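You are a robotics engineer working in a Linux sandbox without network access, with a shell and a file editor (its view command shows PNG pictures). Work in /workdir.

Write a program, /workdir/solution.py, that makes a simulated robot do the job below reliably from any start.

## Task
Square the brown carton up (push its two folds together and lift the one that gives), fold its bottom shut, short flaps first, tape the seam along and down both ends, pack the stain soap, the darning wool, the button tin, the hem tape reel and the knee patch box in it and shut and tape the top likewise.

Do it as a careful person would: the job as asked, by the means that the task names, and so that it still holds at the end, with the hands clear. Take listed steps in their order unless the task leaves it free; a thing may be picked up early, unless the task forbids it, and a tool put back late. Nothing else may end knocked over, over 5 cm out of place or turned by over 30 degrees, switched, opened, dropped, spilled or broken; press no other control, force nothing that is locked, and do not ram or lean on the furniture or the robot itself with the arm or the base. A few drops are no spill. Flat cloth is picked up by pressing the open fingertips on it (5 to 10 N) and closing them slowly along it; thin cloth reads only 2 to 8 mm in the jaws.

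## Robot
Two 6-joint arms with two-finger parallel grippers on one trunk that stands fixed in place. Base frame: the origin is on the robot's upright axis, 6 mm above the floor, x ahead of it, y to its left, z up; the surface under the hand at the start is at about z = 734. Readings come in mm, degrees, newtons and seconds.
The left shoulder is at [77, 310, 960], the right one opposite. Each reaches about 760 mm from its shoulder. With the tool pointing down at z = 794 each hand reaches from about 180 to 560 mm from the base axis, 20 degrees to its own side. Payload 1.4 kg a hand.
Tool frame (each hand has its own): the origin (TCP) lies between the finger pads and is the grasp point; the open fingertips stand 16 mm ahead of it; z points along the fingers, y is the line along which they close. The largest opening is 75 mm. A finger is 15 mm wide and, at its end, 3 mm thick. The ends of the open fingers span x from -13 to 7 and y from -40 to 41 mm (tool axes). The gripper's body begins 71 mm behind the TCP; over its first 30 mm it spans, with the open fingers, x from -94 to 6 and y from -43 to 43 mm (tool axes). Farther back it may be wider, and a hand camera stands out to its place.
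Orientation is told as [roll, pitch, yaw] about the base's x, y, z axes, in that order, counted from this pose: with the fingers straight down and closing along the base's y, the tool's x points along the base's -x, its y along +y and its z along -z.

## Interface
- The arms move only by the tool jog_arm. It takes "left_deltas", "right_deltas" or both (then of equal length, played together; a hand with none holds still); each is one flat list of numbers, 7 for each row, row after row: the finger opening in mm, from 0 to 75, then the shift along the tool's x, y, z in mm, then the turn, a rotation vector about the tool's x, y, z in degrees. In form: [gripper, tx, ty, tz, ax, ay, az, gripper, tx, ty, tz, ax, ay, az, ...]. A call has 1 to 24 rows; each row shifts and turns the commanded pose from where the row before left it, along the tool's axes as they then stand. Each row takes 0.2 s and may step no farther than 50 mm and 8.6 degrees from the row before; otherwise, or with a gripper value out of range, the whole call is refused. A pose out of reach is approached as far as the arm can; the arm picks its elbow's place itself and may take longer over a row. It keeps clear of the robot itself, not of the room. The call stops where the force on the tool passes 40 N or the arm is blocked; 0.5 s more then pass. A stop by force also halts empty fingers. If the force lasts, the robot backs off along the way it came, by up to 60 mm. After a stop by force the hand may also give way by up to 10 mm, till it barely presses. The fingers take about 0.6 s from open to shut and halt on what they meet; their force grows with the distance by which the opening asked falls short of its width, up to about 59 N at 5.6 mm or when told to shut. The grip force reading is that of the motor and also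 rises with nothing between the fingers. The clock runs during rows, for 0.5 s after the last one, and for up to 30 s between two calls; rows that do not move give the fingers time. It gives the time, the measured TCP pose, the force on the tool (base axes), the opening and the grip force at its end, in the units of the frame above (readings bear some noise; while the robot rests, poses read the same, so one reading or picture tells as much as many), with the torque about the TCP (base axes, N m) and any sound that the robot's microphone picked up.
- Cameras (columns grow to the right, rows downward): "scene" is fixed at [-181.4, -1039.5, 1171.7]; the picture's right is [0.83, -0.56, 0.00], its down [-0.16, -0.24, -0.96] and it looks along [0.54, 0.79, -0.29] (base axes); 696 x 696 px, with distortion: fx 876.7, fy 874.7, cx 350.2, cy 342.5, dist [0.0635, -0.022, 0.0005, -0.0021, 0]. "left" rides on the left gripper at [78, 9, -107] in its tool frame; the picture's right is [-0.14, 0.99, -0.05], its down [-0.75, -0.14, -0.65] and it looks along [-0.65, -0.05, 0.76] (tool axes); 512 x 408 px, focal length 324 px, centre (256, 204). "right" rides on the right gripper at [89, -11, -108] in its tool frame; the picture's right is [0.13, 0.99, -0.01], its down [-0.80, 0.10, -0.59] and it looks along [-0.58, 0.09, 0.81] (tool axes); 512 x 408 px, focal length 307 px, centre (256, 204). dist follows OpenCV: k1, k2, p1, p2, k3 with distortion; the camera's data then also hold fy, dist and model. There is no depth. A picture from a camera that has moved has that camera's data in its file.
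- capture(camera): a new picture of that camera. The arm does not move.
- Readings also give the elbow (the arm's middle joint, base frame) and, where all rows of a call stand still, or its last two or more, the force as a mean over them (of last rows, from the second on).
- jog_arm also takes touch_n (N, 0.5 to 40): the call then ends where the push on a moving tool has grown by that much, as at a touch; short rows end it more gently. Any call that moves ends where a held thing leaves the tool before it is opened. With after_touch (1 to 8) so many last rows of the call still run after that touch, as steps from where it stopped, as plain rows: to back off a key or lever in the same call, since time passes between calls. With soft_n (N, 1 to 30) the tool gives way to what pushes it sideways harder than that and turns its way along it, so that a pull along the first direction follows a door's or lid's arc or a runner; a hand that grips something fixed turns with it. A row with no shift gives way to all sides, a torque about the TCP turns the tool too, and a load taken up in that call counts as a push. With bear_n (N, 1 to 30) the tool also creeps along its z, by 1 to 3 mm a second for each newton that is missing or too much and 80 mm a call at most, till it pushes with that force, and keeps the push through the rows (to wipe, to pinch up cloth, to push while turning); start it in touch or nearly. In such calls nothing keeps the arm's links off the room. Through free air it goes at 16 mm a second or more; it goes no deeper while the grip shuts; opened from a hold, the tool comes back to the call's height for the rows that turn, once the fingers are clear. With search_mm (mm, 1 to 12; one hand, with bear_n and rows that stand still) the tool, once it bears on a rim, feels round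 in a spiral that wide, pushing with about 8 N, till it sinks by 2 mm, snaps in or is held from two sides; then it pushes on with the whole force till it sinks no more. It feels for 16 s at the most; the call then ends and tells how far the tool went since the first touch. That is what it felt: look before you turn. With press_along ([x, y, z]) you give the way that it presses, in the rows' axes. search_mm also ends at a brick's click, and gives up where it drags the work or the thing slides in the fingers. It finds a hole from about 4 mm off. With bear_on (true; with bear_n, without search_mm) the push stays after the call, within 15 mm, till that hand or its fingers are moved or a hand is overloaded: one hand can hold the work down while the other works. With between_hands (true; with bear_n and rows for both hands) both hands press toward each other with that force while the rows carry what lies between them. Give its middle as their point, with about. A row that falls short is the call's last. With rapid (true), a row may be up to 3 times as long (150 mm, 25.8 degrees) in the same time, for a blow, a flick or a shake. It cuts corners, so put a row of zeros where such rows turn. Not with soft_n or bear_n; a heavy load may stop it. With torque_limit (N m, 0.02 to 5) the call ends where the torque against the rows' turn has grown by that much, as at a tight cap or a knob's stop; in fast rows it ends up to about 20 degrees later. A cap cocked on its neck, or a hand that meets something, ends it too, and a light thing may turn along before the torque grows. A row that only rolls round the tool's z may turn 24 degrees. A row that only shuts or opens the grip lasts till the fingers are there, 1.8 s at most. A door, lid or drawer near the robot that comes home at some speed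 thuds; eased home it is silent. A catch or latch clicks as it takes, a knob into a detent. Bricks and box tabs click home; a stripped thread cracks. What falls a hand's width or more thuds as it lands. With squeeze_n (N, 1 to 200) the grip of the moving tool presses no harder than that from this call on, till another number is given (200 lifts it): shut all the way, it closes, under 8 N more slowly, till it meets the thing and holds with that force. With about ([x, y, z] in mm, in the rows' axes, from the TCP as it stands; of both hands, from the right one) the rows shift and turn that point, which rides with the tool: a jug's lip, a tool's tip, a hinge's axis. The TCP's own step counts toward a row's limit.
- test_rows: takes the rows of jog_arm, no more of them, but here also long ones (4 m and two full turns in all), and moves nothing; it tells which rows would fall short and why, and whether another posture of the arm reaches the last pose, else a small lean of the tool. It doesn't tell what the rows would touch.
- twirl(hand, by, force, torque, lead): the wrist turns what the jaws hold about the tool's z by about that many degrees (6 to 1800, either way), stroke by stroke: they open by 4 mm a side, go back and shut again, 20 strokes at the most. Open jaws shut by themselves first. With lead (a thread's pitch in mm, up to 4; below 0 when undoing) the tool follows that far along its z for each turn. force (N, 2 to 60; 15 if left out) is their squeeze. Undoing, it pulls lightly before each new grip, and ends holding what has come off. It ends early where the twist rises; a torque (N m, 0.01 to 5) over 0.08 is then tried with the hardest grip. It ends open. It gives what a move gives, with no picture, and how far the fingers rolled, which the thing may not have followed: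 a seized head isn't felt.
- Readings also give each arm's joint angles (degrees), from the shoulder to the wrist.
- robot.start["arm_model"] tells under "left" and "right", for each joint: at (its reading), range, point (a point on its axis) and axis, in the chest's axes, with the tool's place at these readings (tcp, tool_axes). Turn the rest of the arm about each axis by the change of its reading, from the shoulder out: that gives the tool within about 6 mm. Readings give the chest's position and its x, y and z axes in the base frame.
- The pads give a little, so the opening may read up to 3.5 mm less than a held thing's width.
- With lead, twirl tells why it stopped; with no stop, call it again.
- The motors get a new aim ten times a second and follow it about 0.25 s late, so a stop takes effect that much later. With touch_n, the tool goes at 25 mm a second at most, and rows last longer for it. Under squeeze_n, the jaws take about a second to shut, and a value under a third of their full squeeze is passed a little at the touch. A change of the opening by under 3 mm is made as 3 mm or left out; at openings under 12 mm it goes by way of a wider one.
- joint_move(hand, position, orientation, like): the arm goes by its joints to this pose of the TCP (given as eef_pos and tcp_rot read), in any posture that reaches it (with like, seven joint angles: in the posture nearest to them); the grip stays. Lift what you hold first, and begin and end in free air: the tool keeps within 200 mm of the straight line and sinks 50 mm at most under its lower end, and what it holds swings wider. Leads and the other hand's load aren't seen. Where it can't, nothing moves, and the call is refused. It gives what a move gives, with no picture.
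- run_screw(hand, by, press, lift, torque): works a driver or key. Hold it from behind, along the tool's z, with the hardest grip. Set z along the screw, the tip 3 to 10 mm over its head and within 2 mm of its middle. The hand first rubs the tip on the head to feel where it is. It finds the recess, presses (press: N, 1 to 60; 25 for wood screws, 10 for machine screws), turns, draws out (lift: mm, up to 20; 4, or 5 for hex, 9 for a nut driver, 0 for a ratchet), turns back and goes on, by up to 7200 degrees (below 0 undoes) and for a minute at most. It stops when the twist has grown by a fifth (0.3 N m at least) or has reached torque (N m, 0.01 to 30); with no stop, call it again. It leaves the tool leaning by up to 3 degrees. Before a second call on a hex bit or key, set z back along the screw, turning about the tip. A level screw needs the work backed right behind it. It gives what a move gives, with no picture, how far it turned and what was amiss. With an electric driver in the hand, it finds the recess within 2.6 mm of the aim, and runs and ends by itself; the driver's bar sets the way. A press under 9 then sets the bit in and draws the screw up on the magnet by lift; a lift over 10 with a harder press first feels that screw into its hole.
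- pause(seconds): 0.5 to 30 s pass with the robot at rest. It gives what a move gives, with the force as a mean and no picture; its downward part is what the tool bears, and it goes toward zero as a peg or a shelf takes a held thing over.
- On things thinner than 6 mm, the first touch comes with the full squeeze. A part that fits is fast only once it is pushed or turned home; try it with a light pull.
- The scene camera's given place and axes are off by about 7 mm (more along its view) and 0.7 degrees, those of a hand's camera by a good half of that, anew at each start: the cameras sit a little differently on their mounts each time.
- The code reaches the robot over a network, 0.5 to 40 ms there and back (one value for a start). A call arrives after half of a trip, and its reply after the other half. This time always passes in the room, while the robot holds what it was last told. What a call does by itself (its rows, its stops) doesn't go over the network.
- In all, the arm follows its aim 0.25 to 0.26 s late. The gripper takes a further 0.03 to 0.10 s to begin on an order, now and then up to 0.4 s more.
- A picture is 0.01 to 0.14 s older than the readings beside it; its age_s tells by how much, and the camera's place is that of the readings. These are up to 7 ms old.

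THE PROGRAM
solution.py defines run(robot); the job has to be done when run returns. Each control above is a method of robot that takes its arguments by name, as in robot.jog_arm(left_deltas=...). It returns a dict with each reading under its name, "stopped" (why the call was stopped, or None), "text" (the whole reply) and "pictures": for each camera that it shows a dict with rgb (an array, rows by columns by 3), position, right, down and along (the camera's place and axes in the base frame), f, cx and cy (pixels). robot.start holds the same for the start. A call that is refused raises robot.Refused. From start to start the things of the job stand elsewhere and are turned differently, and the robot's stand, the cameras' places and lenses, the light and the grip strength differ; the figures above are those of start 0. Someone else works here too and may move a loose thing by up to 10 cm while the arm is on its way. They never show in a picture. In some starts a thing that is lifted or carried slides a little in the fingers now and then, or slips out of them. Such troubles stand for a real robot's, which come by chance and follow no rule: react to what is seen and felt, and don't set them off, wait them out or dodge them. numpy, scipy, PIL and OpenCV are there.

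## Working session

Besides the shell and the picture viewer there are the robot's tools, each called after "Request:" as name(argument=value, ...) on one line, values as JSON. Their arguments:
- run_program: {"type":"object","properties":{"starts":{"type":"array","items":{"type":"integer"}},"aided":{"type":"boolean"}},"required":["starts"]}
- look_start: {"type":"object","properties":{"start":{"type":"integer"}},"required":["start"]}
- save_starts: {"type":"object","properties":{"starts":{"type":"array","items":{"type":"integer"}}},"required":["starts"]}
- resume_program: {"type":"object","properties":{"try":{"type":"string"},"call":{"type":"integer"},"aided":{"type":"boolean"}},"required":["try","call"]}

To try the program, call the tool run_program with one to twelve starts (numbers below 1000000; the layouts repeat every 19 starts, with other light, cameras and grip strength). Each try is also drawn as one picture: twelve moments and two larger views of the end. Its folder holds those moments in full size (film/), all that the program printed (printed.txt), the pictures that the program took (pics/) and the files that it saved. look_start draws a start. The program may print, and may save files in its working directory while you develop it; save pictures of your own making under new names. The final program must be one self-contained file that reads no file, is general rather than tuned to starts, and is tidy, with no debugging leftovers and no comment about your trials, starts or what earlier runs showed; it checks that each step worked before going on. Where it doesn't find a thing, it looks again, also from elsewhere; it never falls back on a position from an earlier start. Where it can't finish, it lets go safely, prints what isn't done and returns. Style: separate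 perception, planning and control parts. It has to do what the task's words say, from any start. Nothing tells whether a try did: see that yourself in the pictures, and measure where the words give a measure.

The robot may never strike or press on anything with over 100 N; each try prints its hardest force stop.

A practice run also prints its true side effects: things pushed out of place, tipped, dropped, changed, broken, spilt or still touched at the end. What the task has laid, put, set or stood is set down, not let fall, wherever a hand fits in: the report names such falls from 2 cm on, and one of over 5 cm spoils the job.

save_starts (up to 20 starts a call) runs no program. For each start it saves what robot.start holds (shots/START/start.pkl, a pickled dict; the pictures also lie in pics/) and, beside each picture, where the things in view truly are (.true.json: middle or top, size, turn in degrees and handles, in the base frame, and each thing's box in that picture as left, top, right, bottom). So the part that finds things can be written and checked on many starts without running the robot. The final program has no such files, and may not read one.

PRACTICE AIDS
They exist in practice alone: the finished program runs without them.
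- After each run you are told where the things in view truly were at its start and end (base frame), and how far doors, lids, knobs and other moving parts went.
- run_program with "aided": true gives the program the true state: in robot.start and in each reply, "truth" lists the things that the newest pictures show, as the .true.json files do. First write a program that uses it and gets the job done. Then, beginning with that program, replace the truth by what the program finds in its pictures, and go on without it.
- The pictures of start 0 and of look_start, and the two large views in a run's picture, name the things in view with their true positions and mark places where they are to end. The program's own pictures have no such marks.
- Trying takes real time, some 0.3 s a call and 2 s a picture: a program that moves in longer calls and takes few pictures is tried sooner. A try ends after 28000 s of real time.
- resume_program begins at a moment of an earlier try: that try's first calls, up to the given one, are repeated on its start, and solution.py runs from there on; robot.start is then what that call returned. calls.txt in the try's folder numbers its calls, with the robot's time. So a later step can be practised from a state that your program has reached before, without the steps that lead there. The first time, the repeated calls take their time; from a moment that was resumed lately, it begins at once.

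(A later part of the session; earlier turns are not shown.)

```bash
cd /workdir; cat src/55_plans.py
```

```text
# ============================================================== planning: looking

PARKED = {'left': vec(5, -20, 10, 70, 0, 0), 'right': vec(-25, -20, 10, 70, 0, 0)}
TABLE_AT_MOST = 770
WHOLE_FINGERS, BUT_TIPS, BUT_PADS = 20, 0, -30


def room(scene, hand, opening, keep=WHOLE_FINGERS, without=None):
    """Space of a hand at work, without the carton; keep tells how much of the fingers must stay clear."""
    balls = hand_balls(hand, opening)
    return Space(hand, balls[balls[:, 2] < keep], scene.floor, scene.blocks(without))


def settle(score, spread, start, what, at_least=-6, **search):
    x, best = best_of(score, spread, np.array(start, float), **search)
    if best < at_least:
        raise Trouble(f'no posture was found to {what}')
    return x


def pointing(azimuth, pitch, roll=0):
    return turn('z', azimuth) @ turn('y', 90 + pitch) @ turn('z', roll)


def unseen_space(hand):
    """What is safe before anything has been seen: well above the table and near the robot."""
    return Space(hand, hand_balls(hand, 75), TABLE_AT_MOST + 80, [Block(shift(900, 0, 900), vec(260, 900, 500))])


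def survey_postures(space, mount, start, count, seed):
    """Postures as unlike as can be from which the camera sees the table, in a short order."""
    hand = space.hand
    q = np.random.default_rng(seed).uniform((-55, -35, -50, -30, -60, -100), (55, 50, 45, 82, 60, 100), (12000, 6))
    camera = forward(hand, q) @ mount
    sight = axis(camera @ turn('x', -12), 'z')
    distance = (place(camera)[:, 2] - TABLE_AT_MOST) / np.maximum(-sight[:, 2], .01)
    seen = place(camera) + distance[:, None] * sight
    fit = ((distance < 480) & (sight[:, 2] < -.5) & (np.abs(seen[:, 0] - 530) < 140) & (place(camera)[:, 0] > 150)
           & (np.abs(seen[:, 1] - (0 if hand == 'left' else -230)) < (220 if hand == 'left' else 340)))
    q = q[fit]
    q = q[space.clearance(q) > 40]
    chosen = [q[0]]
    while len(chosen) < count:
        chosen.append(q[norm((q[:, None] - chosen) / q.std(0)).min(1).argmax()])
    ordered = [start]
    while chosen:
        ordered.append(chosen.pop(np.abs(chosen - ordered[-1]).sum(1).argmin()))
    return forward(hand, np.array(ordered[1:]))


def plan_look(space, mount, target, azimuth, elevation, distance):
    """Tool pose whose camera sees the target past the fingers, from about that direction."""
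    def tool(x):
        sight = shift(target) @ pointing(180 + x[..., 0], x[..., 1], x[..., 2]) @ shift(0, 0, -x[..., 3])
        return sight @ turn('x', 14) @ inv(mount)

    def score(x):
        off = (x[:, [0, 1, 3]] - (azimuth, elevation, distance)) / (12 / cos(elevation), 8, distance / 12)
        return space.ease(tool(x), 20) - (off**2).sum(1) - np.abs(inverse(space.hand, tool(x))[:, 5]) / 30

    starts = [(azimuth, elevation, roll, distance) for roll in range(0, 360, 45)]
    return tool(settle(score, (20, 10, 25, 30), starts, 'look', -25, rounds=6))


def way_out(space, pose, direction, steps):
    """Poses, one after another, that draw the fingertips away in a direction, turning the hand as needed."""
    way = [pose]
    for step in steps:
        def moved(x, tip=apply(way[-1], TIP), step=step):
            return shift(tip + step * direction + x[..., :3]) @ spin(x[..., 3:]) @ shift(-tip) @ way[-1]

        def score(x):
            cost = .15 * norm(x[:, :3]) + .2 * norm(x[:, 3:]) + np.abs(x[:, :3] @ direction)
            return space.ease(moved(x), 10) - cost

        way.append(moved(best_of(score, vec(1, 1, 1, .5, .5, .5) * step / 5, rounds=6, count=80)[0]))
    return np.array(way)


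# ============================================================== planning: the carton

FORK, WIDE_FORK = 45, 70
LEDGE_CORNER = vec(5, -3, 16)
OUTER_TIP, INNER_TIP = TIP - Y * WIDE_FORK / 2, TIP + Y * (FORK / 2 + 1.5)
DOWN = frame(0 * Z, -Z, -Y)
SIDEWAYS, LENGTHWAYS = (425, -88), (463, 171)       # x and heading of the standing carton


def plan_ledge(scene):
    """The left fingertips beside the strip of the lower long flap that the upper layer leaves bare."""
    space = room(scene, 'left', 0, BUT_PADS).besides(scene.carton.blocks())

    def tool(x, y, z):
        return scene.carton.left_fold @ shift(124, y, z) @ pointing(*x.T) @ shift(-LEDGE_CORNER)

    def score(x):
        ease = space.least(tool(x, -140, 0), tool(x, -128, 4), enough=5)
        return ease - np.abs(x - (14, 42, 90)) @ (.08, .15, .3) - over(8, x[:, 0])

    x = settle(score, (10, 6, 5), (14, 42, 90), 'hold the flat carton down')
    return lambda y, z: tool(x, y, z)


def plan_lift(scene):
    """The right hand's outer finger as a ramp under the right fold, near the held flap."""
    space = room(scene, 'right', WIDE_FORK, BUT_PADS)

    def tool(x, corner, out=0, up=0):
        at = shift(LENGTH + (WIDTH - 3) * cos(corner) + out, -100, 1.5 + (WIDTH - 3) * sin(corner) + up)
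        return scene.carton.left_fold @ at @ turn('y', x[..., 0]) @ DOWN @ turn('y', x[..., 1]) @ shift(-OUTER_TIP)

    def score(x):
        return space.least(tool(x[:, None], vec(0, 25, 50), 14), enough=8) - np.abs(x - (35, 0)) @ (.3, .2)

    x = settle(score, (10, 10), (35, 0), 'lift the fold')
    return lambda *where: tool(x, *where)


def plan_squaring(scene):
    """Both hands on the folds, as functions of the corner's angle; the carton slides into the open meanwhile."""
    carton, start = scene.carton, scene.carton.left_fold
    nearby = corners_of([block for name in (TRAY, *GOODS) for block in scene.things[name].blocks()])
    for slide in range(50, 131, 20):
        goal = shift(490, min(start[1, 3] - slide, -40), start[2, 3]) @ turn('z', -86)
        if block_distance(nearby, carton.lying(goal, 135).blocks()).min() > 40:
            break

    def fold(corner):
        return between(start, goal, np.interp(corner, (35, 90), (0, 1)))

    def left(x, corner, out=0, up=0):
        lean = np.maximum(x[..., 0], np.interp(corner, (45, 100), (12, 50)))
        at = fold(corner) @ shift(-3 - out, 0, 1 + up)
        return at @ turn('y', -lean) @ DOWN @ turn('y', x[..., 1]) @ shift(-TIP)

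    def right(x, corner, out=0, up=0):
        behind = (FORK + 1.5) / cos(20) - np.interp(corner, (0, 100, 135), (0, 3, 12))
        at = fold(corner) @ shift(LENGTH + WIDTH * cos(corner) + out - behind, 0, 2 * BOARD + WIDTH * sin(corner) + up)
        return at @ turn('y', 20) @ DOWN @ turn('y', x[..., 1]) @ shift(-INNER_TIP)

    def choose(hand, tool, opening, last):
        space = room(scene, hand, opening, BUT_PADS)
        corners = np.linspace(carton.corner, last, 6)
        x = settle(lambda x: space.least(tool(x[:, None], corners), tool(x, corners[0], 15))
                   - np.abs(x - (12, 0)) @ (.2, .1), (10, 20), (12, 0), 'push the folds together', rounds=5)
        return lambda *where: tool(x, *where)

    return choose('left', left, 0, 108), choose('right', right, FORK, 138), carton.lying(goal, 82)


def plan_standing(scene):
    """Way in, and way of the right hand that stands the carton up by its upper long flap, over the far edge."""
    carton = scene.carton
    stood = scene.standing(carton, SIDEWAYS[0], scene.line, SIDEWAYS[1])
    edge = shift(apply(inv(carton.pose) @ carton.flap(3, lower=True), (0, 0, FLAP)))
    raised = np.arange(0, 91, 6.)
    course = between(level(carton.pose @ edge), level(stood.pose @ edge), np.interp(raised, (0, 60), (0, 1)))
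    lift = shift(0, 0, np.interp(raised, (0, 10, 55, 63), (0, 14, 14, -2)))
    rolling = carton.moved(lift @ course @ turn('x', 90 - raised) @ inv(edge))
    space = room(scene, 'right', 20)

    def pinch(x, roll):
        return shift(x[..., 2], 0, 42) @ turn('y', 180 + x[..., 3]) @ turn('z', roll) @ shift(-TIP)

    def way(x, roll):
        bend = x[..., 0] + (x[..., 1] - x[..., 0]) * np.interp(raised, (0, 60, 90), (0, .42, 1))
        return rolling.flap(1, bend) @ pinch(x, roll)

    def score(x):
        cost = np.abs(x[:, :4] - (-15, 0, -10, 0)) @ (.15, .6, .2, .1)
        return space.least(way(x[:, None], 180 * (x[:, 4:] > 0))[:, ::3], enough=8) - cost + 8

    x = settle(score, (8, 5, 5, 10, 1), (-28, 8, -10, 0, 0), 'stand the carton up')
    poses = way(x, 180 * (x[4] > 0))
    astride = shift(apply(carton.flap(1), (x[2], 0, 58)) - place(poses[0])) @ poses[0]
    lying = room(scene, 'right', 60).besides(carton.blocks())
    return way_out(lying, astride, axis(carton.pose, 'z'), (25, 25))[::-1], poses, stood


PINCHED_TO, PRESSED_TO, TUCKED_TO = 57, 125, 149


def fold_gap(angle):
    return np.interp(angle, (PINCHED_TO, PINCHED_TO + 1, PINCHED_TO + 20), (3, 15, 40))


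def plan_fold(scene, k):
    """The right hand on a short flap, by the flap's angle: it pinches first, then presses with one finger."""
    carton = scene.carton
    pinched, pressed = np.linspace(carton.upper[k], PINCHED_TO, 3), np.linspace(PINCHED_TO + 8, PRESSED_TO, 5)
    shut, apart = (room(scene, 'right', opening, BUT_TIPS).besides(carton.blocks([k])) for opening in (4, 40))
    flap = replace(room(scene, 'right', 40, BUT_PADS), blocks=[carton.flap_block(k, pressed)])
    usual = np.r_[0, 0, -PINCHED_TO * axis(carton.flap(k), 'x'), 0]

    def tool(x, angle, out=0, turned_as=None):
        turned_as = angle if turned_as is None else turned_as + 0 * angle
        side = np.where(x[..., 5] > 0, 1, -1)
        axes = carton.flap(k, np.minimum(turned_as, PINCHED_TO)) @ turn('y', 180 + x[..., 1])
        axes = axes @ turn('z', 90 - 90 * side)
        axes = spin(x[..., 2:5] * np.interp(turned_as, (PINCHED_TO, 110), (0, 1))[..., None]) @ axes
        at = place(carton.flap(k, angle) @ shift(x[..., 0], 1.5, 58 + out))
        return shift(at - place(axes)) @ axes @ shift(-TIP) @ shift(0, -side * fold_gap(turned_as) / 2, 0)

    def score(x):
        late = tool(x[:, None], pressed)
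        ease = np.min([shut.least(tool(x[:, None], pinched)), apart.least(late, tool(x, pinched[0], 30)),
                       2 * flap.least(late)], 0)
        return ease - np.abs(x[:, :2]) @ (.02, .03) - over(np.abs(x[:, 0]), 45) - .02 * norm((x - usual)[:, 2:5])

    x = settle(score, (25, 25, 15, 15, 25, 1), usual, 'fold a short flap', rounds=9)
    return lambda *where, **more: tool(x, *where, **more)


def plan_tuck(scene, k, opening):
    """The right hand astride a short flap and its wall, by its height above the place where it squeezes them."""
    carton, half = scene.carton, (180 - TUCKED_TO) / 2
    space = room(scene, 'right', opening, BUT_TIPS)
    space = space.besides([part(j) for j in LONG for part in (carton.flap_block, carton.wall_block)])

    def tool(x, up):
        above = shift(up[..., None] * Z - np.interp(up, (0, 50), (0, 8))[..., None] * axis(carton.wall(k), 'y'))
        at = above @ carton.flap(k, 180 - half) @ shift(x[..., 0], 0, 58 * cos(half))
        return at @ turn('x', x[..., 2]) @ turn('y', x[..., 1]) @ turn('z', 180 * (x[..., 3] > 0)) @ shift(-TIP)

    def score(x):
        return space.least(tool(x[:, None], vec(0, 30, 80))) - np.abs(x[:, :2]).sum(1) * .02 - .03 * x[:, 2]**2

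    x = settle(score, (20, 20, 5, 1), (0, 0, 0, 0), 'crease a short flap', rounds=6)
    return lambda *up: tool(x, vec(*up))


def plan_slide(scene, x, y, yaw):
    """Way in, and way of the right hand that slides the standing carton by a long flap to a place and heading."""
    carton, start = scene.carton, place(scene.carton.pose)
    least = wrap(yaw - heading(carton.pose), 180)
    s = np.linspace(0, 1, 9)

    def option(k, by):
        space = room(scene, 'right', 40, BUT_TIPS).besides(carton.blocks([k]))
        course = shift(start + s[:, None] * (vec(x, y, start[2]) - start)) @ turn('z', by * s) @ shift(-start)

        def pinch(p, out=0):
            at = carton.flap(k, carton.upper[k] + p[..., 2]) @ shift(p[..., 0], 0, 50 + out)
            return at @ turn('y', 180 + p[..., 1]) @ turn('z', 180 * (p[..., 3] > 0)) @ shift(-TIP)

        def score(p):
            on_the_way = joint_room(inverse('right', course[::2] @ pinch(p[:, None], 35 * s[::2]**4))).min(1) - 3
            cost = np.abs(p[:, :2]).sum(1) * .03 + .02 * p[:, 2]**2 + over(np.abs(p[:, 0]), 70) + abs(by) / 40
            return np.minimum(space.least(pinch(p), pinch(p, 35)), on_the_way) - cost

        p, best = best_of(score, (30, 25, 4, 1), rounds=5)
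        return best, np.array([pinch(p, 35), pinch(p)]), course @ pinch(p), carton.moved(course[-1] @ carton.pose)

    turns = (least, least - 180 * np.sign(least)) if abs(least) > 60 else (least,)
    best, *plan = max((option(k, by) for k in LONG for by in turns), key=lambda found: found[0])
    if best < -10:
        raise Trouble('no posture was found to slide the carton')
    return plan


def side_flaps(carton):
    """The long flap on each hand's side."""
    return dict(zip(HANDS, sorted(LONG, key=lambda k: -carton.wall(k)[1, 3])))


def plan_long_flap(scene, hand):
    """Shut fingertips on the outside of this hand's long flap, by the flap's angle."""
    carton = scene.carton
    k, angles = side_flaps(carton)[hand], np.linspace(0, 90, 4)
    outward = axis(carton.wall(k), 'y')
    far_half = Block(frame(place(carton.pose) - 300 * outward, outward, Z), vec(900, 900, 300))
    space = room(scene, hand, 0, BUT_TIPS).besides([far_half, *carton.blocks([k])])
    flap = replace(space, blocks=[carton.flap_block(k, angles)])

    def tool(x, angle, off=0):
        at = shift(apply(carton.flap(k, angle), (0, BOARD / 2 + 1 + off, 60)))
        return at @ spin(x[..., :3]) @ frame(0 * Z, -outward - Z, -Z) @ turn('z', x[..., 3]) @ shift(-TIP)

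    def score(x):
        poses = tool(x[:, None], angles)
        return np.minimum(space.least(poses, tool(x, 0, 25), enough=15), 1.5 * flap.least(poses)) - .03 * norm(x[:, :3])

    x = settle(score, (20, 20, 20, 60), (0, 0, 0, 0), 'fold a long flap')
    return lambda *where: tool(x, *where)


def plan_quarter_turn(scene, x, y, yaw, opening):
    """Poses of the carton as its top tips away by 90 degrees, and each hand's grip on its long walls."""
    carton = scene.carton
    leftward = axis(carton.wall(side_flaps(carton)['left']), 'y')
    start = frame(place(carton.pose), Z, np.cross(leftward, Z))
    s = np.r_[0, np.linspace(0, 1, 9), 1]
    course = between(start, shift(x, y, 0) @ turn('z', wrap(yaw, 180)), s) @ turn('y', 90 * s)
    poses = course @ inv(start) @ carton.pose
    lowest = corners_of(carton.moved(poses).blocks())[..., 2].min(1)
    poses = shift(0, 0, scene.floor - lowest + np.r_[0, [18] * 9, 0]) @ poses

    def grip(hand):
        space = room(scene, hand, opening, BUT_PADS)
        wall = inv(carton.pose) @ carton.wall(side_flaps(carton)[hand])

        def tool(p, off=0):
            at = wall @ shift(0, BOARD / 2 + off + 6 * np.abs(sin(p[..., 1])), -4) @ turn('x', 90)
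            return at @ turn('z', p[..., 0]) @ turn('y', p[..., 1]) @ shift(0, 0, -16)

        def score(p):
            ease = np.minimum(space.least(poses[::2] @ tool(p[:, None]), poses[::10] @ tool(p[:, None], 25)),
                              space.besides(carton.blocks()).least(carton.pose @ tool(p)))
            return ease - .05 * np.abs(p[:, 1]) - .3 * over(np.abs(p[:, 1]), 35)

        p = settle(score, (30, 15), list(product(range(0, 360, 60), (-30, 30))), 'turn the carton over', rounds=6)
        return lambda off=0: tool(p, off)

    return poses, {hand: grip(hand) for hand in HANDS}


# ============================================================== planning: taping

GUN_GRIP = shift(-50, HANDLE[1], -5) @ turn('y', 150)
OFF_END = LENGTH / 2 + BOARD + ROLLER_RADIUS

# The roller's course in the lid's frame: along, up, the gun's lean, the force on the carton and
# the direction in which tape is drawn, if it is. It goes round the corners in the air.
Roll = namedtuple('Roll', 'along up lean press draw', defaults=(None,))
READY = Roll(-150, -5, 24, 0)
UP_FAR_END = [Roll(-140, -38, 20, 0), Roll(-OFF_END, -38, 19, 1), Roll(-OFF_END, -38, 19, 5.5),
              Roll(-OFF_END, -29, 19, 5.5, 90), Roll(-OFF_END, -20, 20, 5.5, 90), Roll(-OFF_END, -10, 21, 5, 90)]
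ONTO_LID = [Roll(-OFF_END, 5, 23, 0, 90), Roll(-120, 22, 26, 0, 80), Roll(-108, 24, 28, 0, 45),
            Roll(-103, 12, 30, 2, 0), Roll(-100, 12, 30, 8, 0), Roll(-85, 12, 32, 9, 0), Roll(-70, 12, 34, 9, 0),
            Roll(-70, 12, 34, 9)]
ALONG_SEAM = [Roll(along, 12, 40 + along / 12, 9, 0) for along in (-55, -30, 0, 30, 60, 85, 100)]
DOWN_NEAR_END = [Roll(106, 12, 50, 6, 0), Roll(120, 12, 50, 0, 0), Roll(134, 4, 50, 0, -30), Roll(136, -8, 50, 0, -60),
                 Roll(OFF_END, -12, 50, 2, -90), *(Roll(OFF_END, up, 50, 5.5, -90) for up in (-15, -30, -45))]
CUTTING = [Roll(OFF_END, -45 - (50 - lean) / 3, lean, 5, -90) for lean in (42, 34, 26, 18)]


def gun_at(lid, roll):
    return lid @ shift(roll.along, 0, roll.up) @ turn('y', roll.lean) @ frame(0 * Z, Y, -Z) @ shift(-ROLLER)


def plan_straddle(scene, gun):
    """The left hand with a fingertip on each long flap, and its opening, by the flaps' angle."""
    carton = scene.carton
    angles = np.linspace(min(carton.upper[1], carton.upper[3]), 90, 3)
    space = room(scene, 'left', 40, BUT_PADS)
    space = space.besides(carton.blocks(range(4)) + [carton.flap_block(k, angles) for k in LONG] + gun.blocks())

    def tool(x, angle, up=0):
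        height = 67 * cos(angle) + BOARD / 2 * (sin(angle) - 1) + up
        return carton.lid @ shift(0, 0, height) @ pointing(180 + x[..., 0], x[..., 1]) @ shift(-TIP)

    x = settle(lambda x: space.least(tool(x[:, None], angles), enough=15) - .15 * np.abs(x[:, 0]),
               (10, 10), (-30, 35), 'hold the long flaps down', rounds=6)

    def opening(angle):
        return np.minimum((WIDTH + BOARD * (1 + cos(angle)) - 134 * sin(angle)) / cos(x[0]), 75)

    return lambda *where: tool(x, *where), opening


def beside_seam(lid):
    """The left fingertips on the lid, clear of the passing gun."""
    return lid @ shift(-40, -58, 0) @ pointing(125, 40) @ shift(-TIP)


# ============================================================== planning: the goods

# Places on the carton's floor: away from the robot, and to the left.
SLOTS = {'stain soap': (-44, -32), 'knee patch box': (44, -32),
         'button tin': (71, 31), 'darning wool': (-1, 31), 'hem tape reel': (-71, 31)}
Pick = namedtuple('Pick', 'hand way grip')


def grip_on(thing, tilt):
    """The tool in a thing's frame, tilted about the line along which it closes."""
    return shift(0, 0, abs(thing.half[2] - 14)) @ turn('y', 180 + tilt) @ shift(2, 0, -9)


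def grip_opening(thing, spare):
    return min(2 * thing.half[1] + spare, 75)


def resting(thing, lean, tip):
    """A thing's pose, counted from its place at rest, when it stands tilted on an edge."""
    return shift(0, 0, thing.half[1] * np.abs(sin(lean)) + thing.half[0] * np.abs(sin(tip))) @ spin(vec(lean, tip, 0))


def plan_pick(scene, hand, thing, tilt=None):
    """How a hand takes a thing, with that tilt if one is given; None if it cannot."""
    space = room(scene, hand, grip_opening(thing, 18), without=thing.name).besides(scene.carton.blocks())
    space.floor -= 10
    space.blocks = [block for block in space.blocks if block.paint != 'wood']

    def grip(x):
        spun = x[..., 2] if SHAPES[thing.name][0].drum else 180 * np.round(x[..., 2] / 180)
        return turn('z', spun), grip_on(thing, x[..., 0] if tilt is None else tilt + 0 * x[..., 0])

    def tool(x):
        spun, held = grip(x)
        return thing.pose @ spun @ turn('x', x[..., 1]) @ held

    def score(x):
        cost = np.abs(x[:, :2]) @ (.03, .25) + over(np.abs(x[:, :2]), (35, 15)).sum(1)
        return space.least(tool(x), shift(0, 0, 30) @ tool(x), enough=8) - cost

    x, best = best_of(score, (15, 6, 120))
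    if best < -3:
        return None
    return Pick(hand, way_out(space, tool(x), Z, (35, 40)), grip(x)[1])


def plan_stowing(scene, thing):
    """The right hand's way from a thing's place in the carton up into the open, and the tilt of its grip."""
    carton = scene.carton
    slot = carton.lid @ turn('z', 180) @ shift(*SLOTS[thing.name], 4 - HEIGHT + thing.half[2])
    space = replace(room(scene, 'right', grip_opening(thing, 4), BUT_TIPS), blocks=carton.blocks())

    def tool(x):
        return slot @ resting(thing, x[..., 1], x[..., 2]) @ grip_on(thing, x[..., 0])

    def score(x):
        return space.least(tool(x), enough=10) - np.abs(x[:, 1:]).sum(1) * .1 - over(np.abs(x[:, 1:]), 10).sum(1)

    x = settle(score, (20, 6, 1), (0, 0, 0), f'put the {thing.name} in the carton')
    return way_out(space, tool(x), Z, (25, 25, 30, 40, 40, 40)), x[0]


def plan_handing_on(scene, thing, pick, tilt):
    """A free place, on the tray or the table, where the left hand can leave a thing for the right one."""
    tray = scene.things[TRAY]
    others = [block for block in scene.blocks(thing.name) if block.paint != 'wood'] + scene.carton.blocks()
    left, right = (Space(hand, hand_balls(hand, grip_opening(thing, 18)), scene.floor - 10, others) for hand in HANDS)

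    def spot(x):
        flat = shift(x[..., 0], x[..., 1], 0) @ turn('z', x[..., 2])
        outside = (np.abs(apply(inv(tray.pose) @ flat, CORNERS * thing.half)[..., :2]) - tray.half[:2]).max(-1)
        on_tray = outside.max(-1) < 0
        margin = np.where(on_tray, 8 - outside.max(-1), outside.min(-1))
        return shift(0, 0, scene.floor + on_tray * 2 * tray.half[2] + thing.half[2]) @ flat, margin

    def giving(x):
        return spot(x)[0] @ resting(thing, x[..., 3], x[..., 4]) @ pick.grip

    def score(x):
        there, margin = spot(x)
        taking = [right.least(there @ turn('z', spun) @ grip_on(thing, tilt), enough=10) for spun in (0, 180)]
        free = block_distance(apply(there, CORNERS * thing.half), others).min(1) - 8
        ease = np.min([left.least(giving(x)), np.max(taking, 0), margin, free], 0)
        return ease - over(350, x[:, 0]) - np.abs(x[:, 3:]).sum(1) * .3

    x = settle(score, (60, 90, 120, 4, 4), (390, -20, 0, 0, 0), f'hand the {thing.name} on', -2, count=300)
    return way_out(left, giving(x), Z, (35, 40)), spot(x)[0]
```

```bash
cd /workdir; cat dev/lab.py; cat dev/use dev/last; cat solution.py
```

```text
"""dev harness: loads src/*.py into one namespace, adds truth, marks, dry runs"""
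import glob,sys,os,pickle,json
for _f in sorted(glob.glob('/workdir/src/*.py')): exec(compile(open(_f).read(),_f,'exec'))
np.set_printoptions(precision=1,suppress=True,linewidth=200)
I=lambda v:np.round(v).astype(int)
WALLS=('right','back','left','front')
class Spy:
    def __init__(s,robot): s.rb=robot;s.start=robot.start;s.r=dict(robot.start);s.n=0;s.Refused=getattr(robot,'Refused',KeyError);s.seen={};s.P=print;s.up(s.r)
    def up(s,r):
        s.T={t['name'].replace('brown carton ',''):t for t in r.get('truth',[])};s.seen.update(s.T)
    def __getattr__(s,name):
        def f(**k):
            r=getattr(s.rb,name)(**k);s.n+=1;s.r.update(r);s.up(s.r)
            ex=[l for l in r['text'].split('\n') if l and not l.startswith(('time','left_','right_','chest','left joints allow','right joints allow','taken'))]
            if ex: s.P('  #',s.n,ex)
            return r
        return f
class Lab(Motion):
    def __init__(s,robot,name=None):
        s.spy=Spy(robot);super().__init__(s.spy);s.dry=type(robot).__name__=='Dry';s.f=sys.stdout if s.dry else open('log.txt','w');s.spy.P=s.P
        s.L,s.R=s.arms['left'],s.arms['right'];s.v={};s.tz=748
        s.fixed=[Block(shift(474,135,771)@turn('z',-74),vec(95,145,23)),Block(shift(823,-141,880)@turn('z',0),vec(90,230,130))];s.gun=[Block(shift(508,-522,777)@turn('z',-21),vec(154,63,29))]
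        st=pickle.load(open('/workdir/dev/states/%s.pkl'%name,'rb')) if name else None
        if isinstance(st,dict):
            for h in HANDS: s.arms[h].__dict__.update(st['arms'][h])
            s.spy.n=st['n'];s.v=st['v'];s.spy.seen={**st['seen'],**s.spy.seen}
        else:
            for h,y in zip(HANDS,np.load('/workdir/dev/cal7.npy').reshape(2,-1)):
                a=s.arms[h];a.zero=y[:6]
                if st: p,R=st[0][h];a.command=frame(p,R[:,2],R[:,0]);a.slack=st[2][h];a.opening=st[3][h];s.spy.n=st[4]
                a.aim=a.pose
    def P(s,*a): print(*a,file=s.f,flush=True)
    def mark(s,name):
        s.wait(.5)
        if s.dry: return
        pickle.dump(dict(arms={h:a.__dict__ for h,a in s.arms.items()},n=s.spy.n,v=s.v,seen=s.spy.seen,r={k:v for k,v in s.spy.r.items() if k!='pictures'}),open('/workdir/dev/states/%s.pkl'%name,'wb'))
        s.P('MARK',name,os.path.basename(os.getcwd()),s.spy.n)
    def cap(s,*cs):
        for c in cs: s.spy.capture(camera=c)
    def carton(s): return true_carton(s.spy.T,s.spy.seen)
    def st(s,tag='',*hs):
        o=[]
        if not s.dry:
            c=s.carton();o=['C',I(place(c.pose)),'yaw %.0f tilt %.0f sq %.0f'%(heading(c.pose),acos(c.pose[2,2]),c.corner),'up',I(c.upper),'lo',I(c.lower)]
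        for h in hs:
            a=s.arms[h];o+=[h[0].upper()]+([I(apply(a.aim,a.point)),'q',I(inverse(h,a.aim))] if s.dry else ['dp',I(apply(a.pose,a.point)-apply(a.aim,a.point)),'F',a.force,'g',a.gap])
        s.P(s.spy.n,tag,*o)
def true_carton(T,seen):
    g=lambda n:seen.get(n,{}).get('now',0)
    th=[T[n]['now'] if n!='back wall' else 180-T[n]['now'] for n in('right wall','left wall','back wall') if n in T] or [g('right wall')]
    c=Carton(np.eye(4),float(np.mean(th)),tuple(g(w+' bottom flap') for w in WALLS),tuple(g(w+' top flap') for w in WALLS));A=[];B=[]
    for k,w in enumerate(WALLS):
        n='brown carton' if k==3 else w+' wall'
        if n in T: A.append(place(c.wall(k)));B.append(T[n]['centre'])
        for lo,e in enumerate((' bottom flap',' top flap')):
            if w+e in T: A+=[place(c.flap(k,None,lo)),place(c.flap_block(k,None,lo).pose)];B+=[T[w+e]['pivot'],T[w+e]['centre']]
    A,B=np.array(A),np.array(B);R=spin(Rotation.align_vectors(B-B.mean(0),A-A.mean(0))[0].as_rotvec(degrees=True));P=shift(B.mean(0))@R@shift(-A.mean(0))
    if P[2,2]<-.7: sw=lambda a:(a[2],a[1],a[0],a[3]);return Carton(P@turn('y',180),180-c.corner,sw(c.lower),sw(c.upper))
    return replace(c,pose=P)
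class Dry:
    def __init__(s,what):
        if str(what).isdigit():
            s.start=pickle.load(open(f'/workdir/shots/{what}/start.pkl','rb'));T={}
            for c in['scene','left','right']:
                for t in json.load(open(f'/workdir/shots/{what}/pics/000_{c}.true.json'))['things']: T.setdefault(t['name'],t)
            s.start['truth']=list(T.values());st=None
        else: st=pickle.load(open(f'/workdir/dev/states/{what}.pkl','rb'));s.start=st['r'] if isinstance(st,dict) else st[-1]
        s.c={h:Arm(h,s.start).command if st is None else st['arms'][h]['command'] if isinstance(st,dict) else frame(st[0][h][0],st[0][h][1][:,2],st[0][h][1][:,0]) for h in HANDS};s.r=dict(s.start)
    def reply(s,**k):
        r=s.r;r.update(text='',stopped=None,pictures={})
        for h in HANDS:
            for d in np.reshape(k.get(h+'_deltas',[]),(-1,7)):
                s.c[h]=T=s.c[h]@shift(d[1:4])@spin(d[4:]);a=inverse(h,T);g=1 if h=='right' else -1;r[h+'_opening']=max(d[0],3)
                r[h+'_eef_pos']=list(place(T));r[h+'_tcp_rot']=list(Rotation.from_matrix((T@turn('y',180))[:3,:3]).as_euler('xyz',degrees=True));r[h+'_joint angles']=[g*a[0],a[1],0,a[2]+90,a[3],90-g*a[4],g*a[5]]
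        return r
    jog_arm=pause=capture=reply
if __name__=='__main__':
    import importlib; getattr(importlib.import_module(sys.argv[1]),(sys.argv[3:] or ['run'])[0])(Dry(sys.argv[2]))
#!/bin/bash
printf "import sys; sys.path.insert(0,'/workdir/dev')\nfrom $1 import ${2:-run} as run\n" > /workdir/solution.py
#!/bin/bash
ls -d /workdir/runs/* | sort -V | tail -${1:-1} | head -1
import sys; sys.path.insert(0,'/workdir/dev')
from q4 import run as run
```

```bash
cd /workdir; cat dev/q3.py dev/q4.py
```

```text
from q1 import *
def origin(b):
    c=b.carton();O=c.pose@turn('x',-90)@shift(-110-75*cos(c.corner),0,0);return shift(*place(O)[:2],b.tz)@turn('z',heading(O))
def stq(b,O,tag):
    L,R=b.L,b.R
    if b.dry: return b.st(tag,*HANDS)
    c=b.carton();M=inv(O)@c.pose;f=lambda a:I(apply(inv(O),a.tip))
    b.P(b.spy.n,tag,'th %.1f'%c.corner,'fold',I(apply(M,(-110-75*cos(c.corner),-75*sin(c.corner),0))),'rot',I(rotvec_of(M@turn('x',-90))),I(c.upper),'L',f(L),I(O[:3,:3].T@L.force),'R',f(R),I(O[:3,:3].T@R.force),'miss',I(O[:3,:3].T@R.miss))
def point(x): return turn('z',x[...,0])@turn('y',90+x[...,1])@turn('z',x[...,2])@shift(-TIP)
def gunblocks(G): return [Block(G@shift(-93.5,-17.2,0),vec(60,10,17)),Block(G@shift(68,0,0),vec(86,63,29))]
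def ledge_plan(sp,O,GL=30):
    best=[]
    for side in(1,-1):
        tip=TIP-side*Y*(GL/2+2)*-1
        def left(x,y,z,side=side,tip=tip): return O@shift(134,y,z)@turn('z',x[...,0])@turn('y',90+x[...,1])@turn('z',-90*side)@shift(-tip)
        x,s=best_of(lambda x:np.minimum(sp.ease(left(x,-138,3),10),sp.ease(left(x,-105,3),10))-.4*np.maximum(atan2(sin(x[:,1]),cos(x[:,1])*sin(x[:,0]))-36,0)-2*np.maximum(28-x[:,1],0)-.05*abs(x[:,0]-90),[15,8],vec(70,33),rounds=6);best.append((s,x,left,tip,side))
    return max(best,key=lambda b:b[0])
def crack(b,G=70,GL=0):
    c=b.carton();O=origin(b);L,R=b.L,b.R;u=axis(O,'x');v=axis(O,'y');B=items(b)+gunblocks(b.gun[0].pose)+b.fixed[1:];outer=TIP-Y*G/2
    right=lambda x,th,off=0,up=0:O@shift(220+147*cos(th)+off,-96,1.5+147*sin(th)+up)@turn('y',x[...,None,0])@frame(0*Z,-Z,-Y)@turn('y',x[...,None,1])@shift(-outer)
    sl=b.space('left',b.tz,B+c.blocks(),GL,tips=False,alone=True);sl.carried=sl.carried[sl.carried[:,2]<-50]
    L.point=vec(-1,-3,16);xl=vec(12,42);left=lambda x,y,z:O@shift(134,y,z)@turn('z',x[0])@turn('y',90+x[1])@turn('z',90)@shift(-L.point);b.P(sl.ease(left(xl,-138,0)),axis(left(xl,0,0),'x'),axis(left(xl,0,0),'y'))
    sr=b.space('right',b.tz,B,G,tips=False,alone=True);sr.carried=sr.carried[sr.carried[:,2]<-30];S=np.array([0,30,60.])
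    xr,s=best_of(lambda x:sr.ease(right(x,S,12),10).min(1)-.3*abs(x[:,0]-35)-.2*abs(x[:,1]),[10,10],vec(35,0));b.P('right',xr,s)
    b.travel(b.space('right',b.tz,B+c.blocks()),right(xr,S[:1],16,30)[0],G);b.travel(b.space('left',b.tz,B+c.blocks()),left(xl,-138,25),GL);R.point=outer
    b.play(dict(left=Move(left(xl,-138,0),None,-2*Z),right=Move(right(xr,S[:1],16,-2),None,-2*Z)),pace=6,rest=1);stq(b,O,'table');zl=L.tip[2]-b.tz;zr=R.tip[2]-b.tz-1.5
    b.move('left',left(xl,-132,zl+6),push=0*Z,rows=3);stq(b,O,'up');z=zl+6
    for y in range(-128,-107,4):
        z+=np.clip(zl+8-(L.tip[2]-b.tz),-3,3)*.8;b.move('left',left(xl,y,z),rows=2);stq(b,O,'in %.0f'%z)
    b.cap('left');b.move('left',left(xl,y,zl+3),push=-4*Z,rows=4);stq(b,O,'down');b.move('left',push=-13*Z,rows=5);stq(b,O,'press');b.P(b.spy.r['left_wrist_force'])
    b.move('right',right(xr,S[:1],-3,zr),push=-1*Z-1*u,pace=6);stq(b,O,'touch')
    b.play(dict(left=Move(None,None,3*u-13*Z),right=Move(right(xr,S[:1],-6,zr),None,-5.5*u-Z)),rows=4);stq(b,O,'under')
    V=0
    for th in(3,8,14,21,29,38,47):
        H=np.interp(th,[30,58],[5.5,4.5]);V=np.clip(V+.3*R.miss[2]+(1 if th<15 else 0),-2,4)
        b.play(dict(left=Move(None,None,.6*H*u-13*Z),right=Move(right(xr,np.array([th]),-6,zr),None,-H*u+V*Z)),pace=6,rows=3);stq(b,O,'%d V%.1f'%(th,V))
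        if norm(R.miss)>30: break
    b.P(b.spy.r['left_wrist_force']);b.cap('scene');b.mark('lifted');b.move('right',right(xr,th*vec(.83,.66,.5,.35),-6),push=R.push*vec(.6,.3,0,0)[:,None],pace=6);b.move('left',push=-2*Z,rows=3);b.move('right',right(xr,vec(th*.35),30,10));b.move('left',np.array([left(xl,-135,zl+6),left(xl,-150,30)]),push=0*Z);stq(b,O,'rest');R.point=L.point=TIP;b.mark('cracked')
def run(robot):
    b=Lab(robot);crack(b)
from q3 import *
def square(b,slide=60,G=45,lam=20):
    c=b.carton();O=origin(b);L,R=b.L,b.R;u=axis(O,'x');B=items(b)+gunblocks(b.gun[0].pose)+b.fixed[1:];t0=c.corner
    at=lambda th:O@shift(np.interp(th,[35,80],[0,slide]),0,0);down=frame(0*Z,-Z,-Y);inner=TIP+Y*(G/2+1.5)
    def left(x,th,off=0,up=0): th=np.asarray(th,float);return at(th)@shift(-3-off,0,1+up)@turn('y',-np.interp(th,[45,100],[12,50]))@down@turn('y',x[...,None,0])@shift(-TIP)
    def right(x,th,off=0,up=0): th=np.asarray(th,float);return at(th)@shift(220+150*cos(th)+off-(G+1.5)/cos(lam)+np.interp(th,[0,100,135],[0,3,12]),0,7+150*sin(th)+up)@turn('y',lam)@down@turn('y',x[...,None,0])@shift(-inner)
    S=np.array([t0,40,70,90,108]);sl=b.space('left',b.tz,B,0,tips=False,alone=True);sl.carried=sl.carried[sl.carried[:,2]<-30]
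    xl,s=best_of(lambda x:sl.ease(left(x,S)).min(1)-.1*abs(x[:,0]),[20]);b.P('left',xl,s)
    sr=b.space('right',b.tz,B,G,tips=False,alone=True);xr,s=best_of(lambda x:sr.ease(right(x,np.r_[S,135])).min(1)-.1*abs(x[:,0]),[20]);b.P('right',xr,s)
    b.travel(b.space('right',b.tz,B+c.blocks()),right(xr,[t0],15,30)[0],G);b.travel(b.space('left',b.tz,B+c.blocks()),left(xl,[t0],15,30)[0],0);R.point=inner
    def go(th,FL,FR,off=0,**k): b.play(dict(left=Move(left(xl,[th],off),None,FL),right=Move(right(xr,[th],off),None,FR)),**{'pace':6,'rows':3,**k});stq(b,O,'%.0f H%.0f V%.0f'%(th,-FR@u,-FR[2]))
    go(t0,-4*Z,-.5*Z,15);go(t0,2*u-4*Z,-2*u-.7*Z);bl=br=0*Z
    for th in(t0+6,t0+13,38,48,59,71,84,96,108):
        rho=150*sin(th)/(205+150*cos(th));T=min((th-t0)*.25,np.interp(th,[25,100],[2.6,4.2]));H=T/(sin(th)-rho*cos(th))
        go(th,H*(1-.3*rho)*u-4*Z+bl-u*(br@u),-H*(u+rho*Z)+br);bl=bl+.5*L.spring(L.miss)*(1-Z);br=br+.5*R.spring(R.miss)
    b.cap('scene');T=R.push@(Z*cos(th)-u*sin(th));V=T/(.2*sin(th)-cos(th));go(th,0*Z,-V*(Z+.2*u))
    b.move('left',L.aim@shift(0,0,-60),push=0*Z);b.travel(b.space('left',b.tz,B+lying(at(th),th).blocks()),forward('left',vec(-15,-25,10,70,0,0)));stq(b,O,'left gone')
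    for th in(116,124,132,137):
        V=T/(.2*sin(th)-cos(th));b.move('right',right(xr,[th]),push=-V*(Z+.2*u),pace=6,rows=3);stq(b,O,'%.0f V%.0f'%(th,V));T+=.1*R.miss@(Z*cos(th)-u*sin(th))
    b.cap('scene');b.mark('over');A=np.array([125,115,105,95,85,75]);b.move('right',right(xr,A),push=-(Z+.25*u)*V*vec(.85,.7,.5,.2,0,0)[:,None],pace=6);b.move('right',right(xr,[75],10,30));stq(b,O,'back');R.point=TIP;b.cap('scene');b.mark('open2')
def run(robot):
    b=Lab(robot,'cracked');square(b)
```

```bash
cd /workdir; for f in e8 f2 f7 f4 f6 f5; do echo "#### $f"; cat dev/$f.py; done
```

```text
#### e8
from plan import *
def run(robot):
    b=Bot(robot,'open');tz=748;h='right'
    def pose(a,out=0,g=0):
        P=V(np.interp(a,[0,60],[586,365]),-203,tz+np.interp(a,[0,10,55,63],[0,14,14,-2]))
        pit=np.interp(a,[0,60,90],[28,72,80]);R=ry(pit)@rx(-90)@TZ
        H=P+ry(a)@V(-176,0,153)
        return H-ry(pit if g==0 or a else 0)@X*55-out*X,R,g
    b.go(right=(pose(0,45)[0],ry(33)@rx(-90)@TZ,60),left=lean('left',V(330,80,930),V(1,-1,-1.5),-Z,75),joint=True)
    b.go(right=pose(0,0,60),step=10,hold=1);b.show('at');b.cap('scene');b.ang()
    b.go(right=pose(0),n=3,hold=2);b.show('shut');b.ang()
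    for a0,a1 in((0,54),(54,66),(66,90)):
        b.play({h:[pose(a) for a in range(a0+2,a1+1,2)]});b.show(a1,h);b.cap('scene');b.ang()
    b.mark('stoodheld')
    b.go(right=pose(90,0,40),hold=2);b.ang()
    b.go(right=(pose(90)[0]+50*Z,ry(68)@rx(-90)@TZ),step=8);b.cap('scene','left');b.ang()
    b.mark('stood')
    b.save()
#### f2
from lab import *
G=40
def fold_plan(b,h,c,k,top,mid,r=58):
    a0=c.upper[k];best=None
    def gap(A): return np.interp(A,[mid,mid+1,mid+20],[3,15,G])
    for side in(1,-1):
        def poses(x,A,out=0,side=side,like=None):
            A=np.asarray(A,float);x=x[...,None,:];grip=turn('y',180+x[...,1])@turn('z',90-90*side);A2=A if like is None else 0*A+like
            R=c.flap(k,np.minimum(A2,mid))@grip;R[...,:3,3]=0
            R=spin(x[...,2:5]*np.interp(A2,[mid,min(top,110)],[0,1])[...,None])@R
            p=place(c.flap(k,A)@shift(x[...,0],1.5,r+out))
            return shift(p)@R@shift(-TIP-side*Y*gap(A2)[...,None]/2)
        A1=np.linspace(a0,mid,3);A2=np.linspace(mid+8,top,5);B=b.fixed+c.blocks([k])
        s1=b.space(h,b.tz,B,G,tips=False,alone=True)
        s0=b.space(h,b.tz,B,4,tips=False,alone=True);own=Space(h,np.array([v for v in hand_balls(h,G) if v[2]<-30]),0,[c.flap_block(k,A2)])
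        def score(x):
            P=poses(x,A2)
            return np.min(np.c_[s0.ease(poses(x,A1)),s1.ease(np.concatenate([poses(x,[a0],30),P],1)),own.ease(P)*2],1)-.02*abs(x[:,0])-.03*abs(x[:,1])-np.maximum(abs(x[:,0])-50,0)-.02*norm(x[:,2:]-x0[2:])
        x0=np.r_[0,0,-mid*axis(c.flap(k),'x')]
        x,s=best_of(score,[25,25,15,15,25],x0)
        if best is None or s>best[0]: best=(s,x,poses)
    return (*best,gap)
def fold(b,h,k,top=125,mid=57):
    c=b.carton();s,x,poses,gap=fold_plan(b,h,c,k,top,mid);b.P('fold',h,k,'%.0f'%s,x);a0=c.upper[k];arm=b.arms[h];o=axis(c.wall(k),'y');w=1.4 if k%2 else 1
    way=lambda A:-(Z+o*np.interp(A,[20,48,57,90,130],[0,.33,.22,0,-.25])[:,None])
    b.travel(b.space(h,b.tz,b.fixed+b.gun+c.blocks(),40),poses(x,[a0],30)[0],40)
    b.move(h,poses(x,[a0]),pace=8);b.move(h,opening=0,rows=4,rest=2);b.st('pinched',h)
    S=np.linspace(a0,mid,6)[1:];b.move(h,poses(x,S),push=way(S)*np.linspace(3,7*w,5)[:,None],pace=6,rest=1);b.st('bent',h)
    b.move(h,poses(x,[mid+1]),15,rest=2)
    for i,a in enumerate(np.linspace(mid+1,top,int((top-mid)/5))[1:]):
        V=np.clip(-arm.force[2]+.7,5,11*w);b.move(h,poses(x,[a]),gap(a),push=V*way([a]),rows=2,pace=12)
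        if i%2 or a==top: b.st('%.0f %.0f'%(a,V),h)
        if norm(place(arm.pose)-place(arm.aim))>22: break
    b.cap('scene');b.wait(5);b.st('dwell',h)
    P=poses(x,np.linspace(a,a-45,4)[1:],like=a);b.move(h,np.r_[P,shift(20*Z)@P[-1:]],push=arm.push*vec(.55,.2,0,0)[:,None],pace=6);b.st('back')
def run(robot):
    b=Lab(robot,'stood');b.st()
    b.travel(b.space('left',b.tz,b.fixed+b.carton().blocks()),forward('left',vec(-15,-25,10,70,0,0)))
    fold(b,'right',0);b.mark('s0')
    fold(b,'right',2);b.wait(20);b.st();b.mark('s2')
#### f7
from f6 import *
from f4 import carry
def tuck(b,h,k,top=149,r=58):
    c=b.carton();best=None;half=(180-top)/2;g=2*r*sin(half)+2*BOARD*cos(half);G=62
    for side in(0,180):
        def poses(x,up,side=side):
            up=np.asarray(up,float);x=x[...,None,:];lean=half+x[...,2]
            return shift(up[:,None]*Z+np.interp(up,[0,50],[0,8])[:,None]*-axis(c.wall(k),'y'))@c.flap(k,180-half)@shift(x[...,0],0,r*cos(half))@turn('x',-x[...,2]*np.interp(up,[0,50],[1,1]))@turn('y',x[...,1])@turn('z',side)@shift(-TIP)
        sp=b.space(h,b.tz,b.fixed+[c.flap_block(j) for j in LONG]+[c.wall_block(j) for j in LONG],G,alone=True)
        x,s=best_of(lambda x:sp.ease(poses(x,[0,30,80])).min(1)-.02*abs(x[:,0])-.02*abs(x[:,1])-.03*x[:,2]**2,[20,20,5])
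        if best is None or s>best[0]: best=(s,x,poses)
    s,x,poses=best;b.P('tuck',k,s,x,g)
    b.travel(b.space(h,b.tz,b.fixed+b.gun+c.blocks(),G),poses(x,[80])[0],G)
    b.move(h,poses(x,[50,25,0]),push=-Z*vec(1,3,3.5)[:,None],pace=7,rest=1);b.st('in',h)
    b.move(h,opening=g,push=-Z*2.5,rows=4,rest=1);b.st('squeezed',h);b.cap('scene')
    b.move(h,opening=G,rows=2);b.move(h,poses(x,[25,50,80]),push=-Z*vec(1,0,0)[:,None],pace=8);b.st()
def run(robot):
    b=Lab(robot,'s2');tuck(b,'right',2);tuck(b,'right',0);b.mark('tucked');carry(b,'right',(470,-215),172);b.mark('turned')
    if b.dry: c=b.carton();c=replace(c,pose=shift(470,-215,874)@turn('z',172));b.carton=lambda:c
    longs(b);b.mark('long')
    if b.dry: c=b.carton();b.carton=lambda:c.folded(LONG,47)
    if min(b.carton().upper)<35: return
    take(b);hold(b,0);b.cap('scene','left')
    if b.dry: b.carton=lambda:c.folded(LONG,90)
    c=b.carton();P=lid(c)
    b.travel(b.space('right',b.tz,b.fixed+c.blocks(),22),gunat(P,-150,10,28)@b.v['g'],pace=20);b.cap('scene');gunst(b,'ready');b.mark('ready')
#### f4
from f2 import *
def carry(b,h,to,yaw):
    c=b.carton();best=None;S=np.linspace(0,1,5);p0=place(c.pose)
    d=wrap(yaw-heading(c.pose),180)
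    for k in LONG:
      for by in(d,d-180*np.sign(d)):
        for flip in(0,180):
            def way(S,by=by): return shift(p0+S[:,None]*(vec(*to,p0[2])-p0))@turn('z',by*S)@shift(-p0)
            def grip(x,out=0,k=k,flip=flip): return c.flap(k,c.upper[k]+x[...,2])@shift(x[...,0],0,50+out)@turn('y',180+x[...,1])@turn('z',flip)@shift(-TIP)
            s0=b.space(h,b.tz,b.fixed+c.blocks([k]),40,tips=False,alone=True)
            def score(x): return np.min(np.c_[s0.ease(grip(x)),s0.ease(grip(x,35)),joint_room(inverse(h,way(S)@grip(x)[:,None]))-3],1)-.03*abs(x[:,0])-.03*abs(x[:,1])-.02*x[:,2]**2-np.maximum(abs(x[:,0])-70,0)
            x,s=best_of(score,[30,25,4],rounds=6);s-=abs(by)/40
            if best is None or s>best[0]: best=(s,x,grip,way,k,by)
    s,x,grip,way,k,by=best;b.P('carry',s,x,k,by)
    b.travel(b.space(h,b.tz,b.fixed+b.gun+c.blocks(),40),grip(x,35),40);b.move(h,grip(x),pace=8);b.move(h,opening=0,rows=4,rest=2);b.st('pinched',h)
    b.move(h,way(np.linspace(0,1,9)[1:])@grip(x),pace=12,rest=2);b.st('there',h)
    b.move(h,opening=40,rows=3);b.move(h,way(S[-1:])@grip(x,40));b.cap('scene');b.st()
def run(robot):
    b=Lab(robot,'s2');carry(b,'right',(470,-215),172);b.mark('turned')
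    if b.dry: c=b.carton();b.carton=lambda:replace(c,pose=shift(470,-215,874)@turn('z',172))
    for k in LONG: fold(b,'right',k,top=90)
    b.mark('long')
#### f6
from f5 import *
def longs(b,top=88,r=60):
    c=b.carton();ks=sorted(LONG,key=lambda k:place(c.wall(k))[1]);K=dict(right=ks[0],left=ks[1]);pose={};A=np.linspace(0,90,4)
    for h,k in K.items():
        o=axis(c.wall(k),'y')
        def poses(x,A,off=0,k=k,o=o): return shift(place(c.flap(k,np.asarray(A,float))@shift(0,BOARD/2+1+off,r)))@spin(x[...,None,:]*vec(1,1,1,0)[:x.shape[-1]] if 0 else x[...,None,:3])@frame(0*Z,-o-Z,-Z)@turn('z',x[...,None,3])@shift(-TIP)
        wall=Block(frame(place(c.pose)-o*300,o,Z),vec(900,900,300))
        sp=b.space(h,b.tz,b.fixed+c.blocks([k])+[wall],0,tips=False,alone=True);own=b.space(h,b.tz,[c.flap_block(k,A)],0,tips=False,alone=True)
        x,s=best_of(lambda x:np.min(np.c_[sp.ease(poses(x,A)),sp.ease(poses(x,[0],25)),1.5*own.ease(poses(x,A))],1)-.03*norm(x[:,:3]),[20,20,20,60]);b.P('longs',h,s,x)
        pose[h]=lambda A,off=0,x=x,poses=poses:poses(x,A,off)
    for h,k in K.items(): b.travel(b.space(h,b.tz,b.fixed+b.gun+c.blocks()),pose[h]([c.upper[k]],25)[0],0)
    b.play({h:Move(pose[h]([c.upper[k]])) for h,k in K.items()},pace=6);b.st('on',*HANDS)
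    model=lambda k,a:-np.interp(a,[0,10,30],[0,3.5,6])*axis(c.flap(k,a),'y');last=0
    for a in(4,8,12,17,23,30,38,46,55,65,76,top):
        mv={}
        for h,k in K.items():
            arm=b.arms[h];F=arm.push+.7*arm.spring(arm.miss)+model(k,a)-model(k,last);F*=min(1,13/norm(F));mv[h]=Move(pose[h]([a]),None,F)
        b.play(mv,pace=4,rows=2);last=a;b.st(a,*HANDS)
    b.cap('scene')
    b.play({h:Move(np.r_[pose[h]([70,55,45]),pose[h]([40],20)],None,b.arms[h].push*vec(.5,0,0,0)[:,None]) for h,k in K.items()},pace=6);b.st('back')
def run(robot):
    b=Lab(robot,'turned');longs(b);b.mark('long')
    if b.dry: c=b.carton();b.carton=lambda:c.folded(LONG,47)
    take(b);hold(b,0);b.cap('scene','left')
    if b.dry: b.carton=lambda:c.folded(LONG,90)
    c=b.carton();P=lid(c)
    b.travel(b.space('right',b.tz,b.fixed+c.blocks(),22),gunat(P,-150,10,28)@b.v['g'],pace=20);b.cap('scene');gunst(b,'ready');b.mark('ready')
#### f5
from f2 import *
from g1 import grasp,gunat,ROLLER
def lid(c):
    P=c.pose@shift(0,0,HEIGHT/2+BOARD/2);return P if P[0,0]<0 else P@turn('z',180)
def hold(b,along=0,a0=None,blocks=[]):
    h='left';c=b.carton();P=lid(c);a0=a0 or min(c.upper[1],c.upper[3]);r=67
    def geo(x,A,up=0):
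        x=x[...,None,:];A=np.asarray(A,float);half=76.75-r*sin(A)+1.75*cos(A)
        return P@shift(along,0,r*cos(A)+1.75*sin(A)-1.75+up)@turn('z',180+x[...,0])@turn('y',90+x[...,1])@shift(-TIP),np.minimum(2*half/cos(x[...,0]),75)
    A=np.linspace(a0,90,3);sp=b.space(h,b.tz,b.fixed+blocks+c.blocks(range(4))+[c.flap_block(k,A) for k in LONG],40,alone=True);sp.carried=sp.carried[sp.carried[:,2]<-30]
    x,s=best_of(lambda x:sp.ease(geo(x,A)[0]).min(1)-.15*abs(x[:,0]),[10,10],vec(-30,35));b.P('hold',s,x)
    T,g=geo(x,[a0],25);b.travel(b.space(h,b.tz,b.fixed+blocks+c.blocks(),75),T[0],min(75,g[0]+15));b.move(h,geo(x,[a0])[0],pace=6);b.st('on',h)
    for a in np.linspace(a0,90,6)[1:] if a0<89 else [90]:
        b.move(h,*geo(x,[a]),push=-Z*14*((a-a0+1)/(91-a0)),pace=4,rows=3);b.st('%.0f'%a,h)
def gunballs():
    B=[(x,-17.2,0,19) for x in(-140,-110,-80,-50)]+[(38.5+28*cos(a),7.5+28*sin(a),0,34) for a in range(0,360,60)]+[(x,y,z,14) for x,y in((141,-50),(128,-33),(105,-40)) for z in(-16,14)]
    return np.array(B,float)
def take(b,t=30,x=-50):
    h='right';G0=shift(508,-522,777)@turn('z',-21);g=grasp(t,x);T=G0@g;b.v['g']=g;arm=b.R
    b.travel(b.space(h,b.tz,b.fixed+b.gun+b.carton().blocks(),55),shift(70*Z)@T,55);b.move(h,T,pace=8,rest=1);b.move(h,opening=0,rows=4,rest=2);b.st('gun',h)
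    B=gunballs();arm.held=np.c_[apply(inv(g),B[:,:3]),B[:,3]];arm.point=apply(inv(g),ROLLER)
    for w in(2,4,5): arm.load=(apply(inv(g),(15,-5,-3)),w);b.move(h,shift(2*w*Z)@T,rows=2)
    b.move(h,shift(90*Z)@T)
def gunst(b,tag):
    t=b.spy.T.get('red tape gun');b.st(tag,'right')
    if t: b.P('      gun err',I(t['centre']-place(b.R.pose@inv(b.v['g']))),'roller',I(apply(inv(lid(b.carton()))@b.R.pose,b.R.point)))
def run(robot):
    b=Lab(robot,'turned')
    for k in LONG: fold(b,'right',k,top=82,mid=48)
    b.mark('long')
    if b.dry: c=b.carton();b.carton=lambda:c.folded(LONG,47)
    take(b);hold(b,0);b.cap('scene','left')
    if b.dry: b.carton=lambda:c.folded(LONG,90)
    c=b.carton();P=lid(c)
    b.travel(b.space('right',b.tz,b.fixed+c.blocks(),22),gunat(P,-150,10,28)@b.v['g'],pace=20);b.cap('scene');gunst(b,'ready');b.mark('ready')
```

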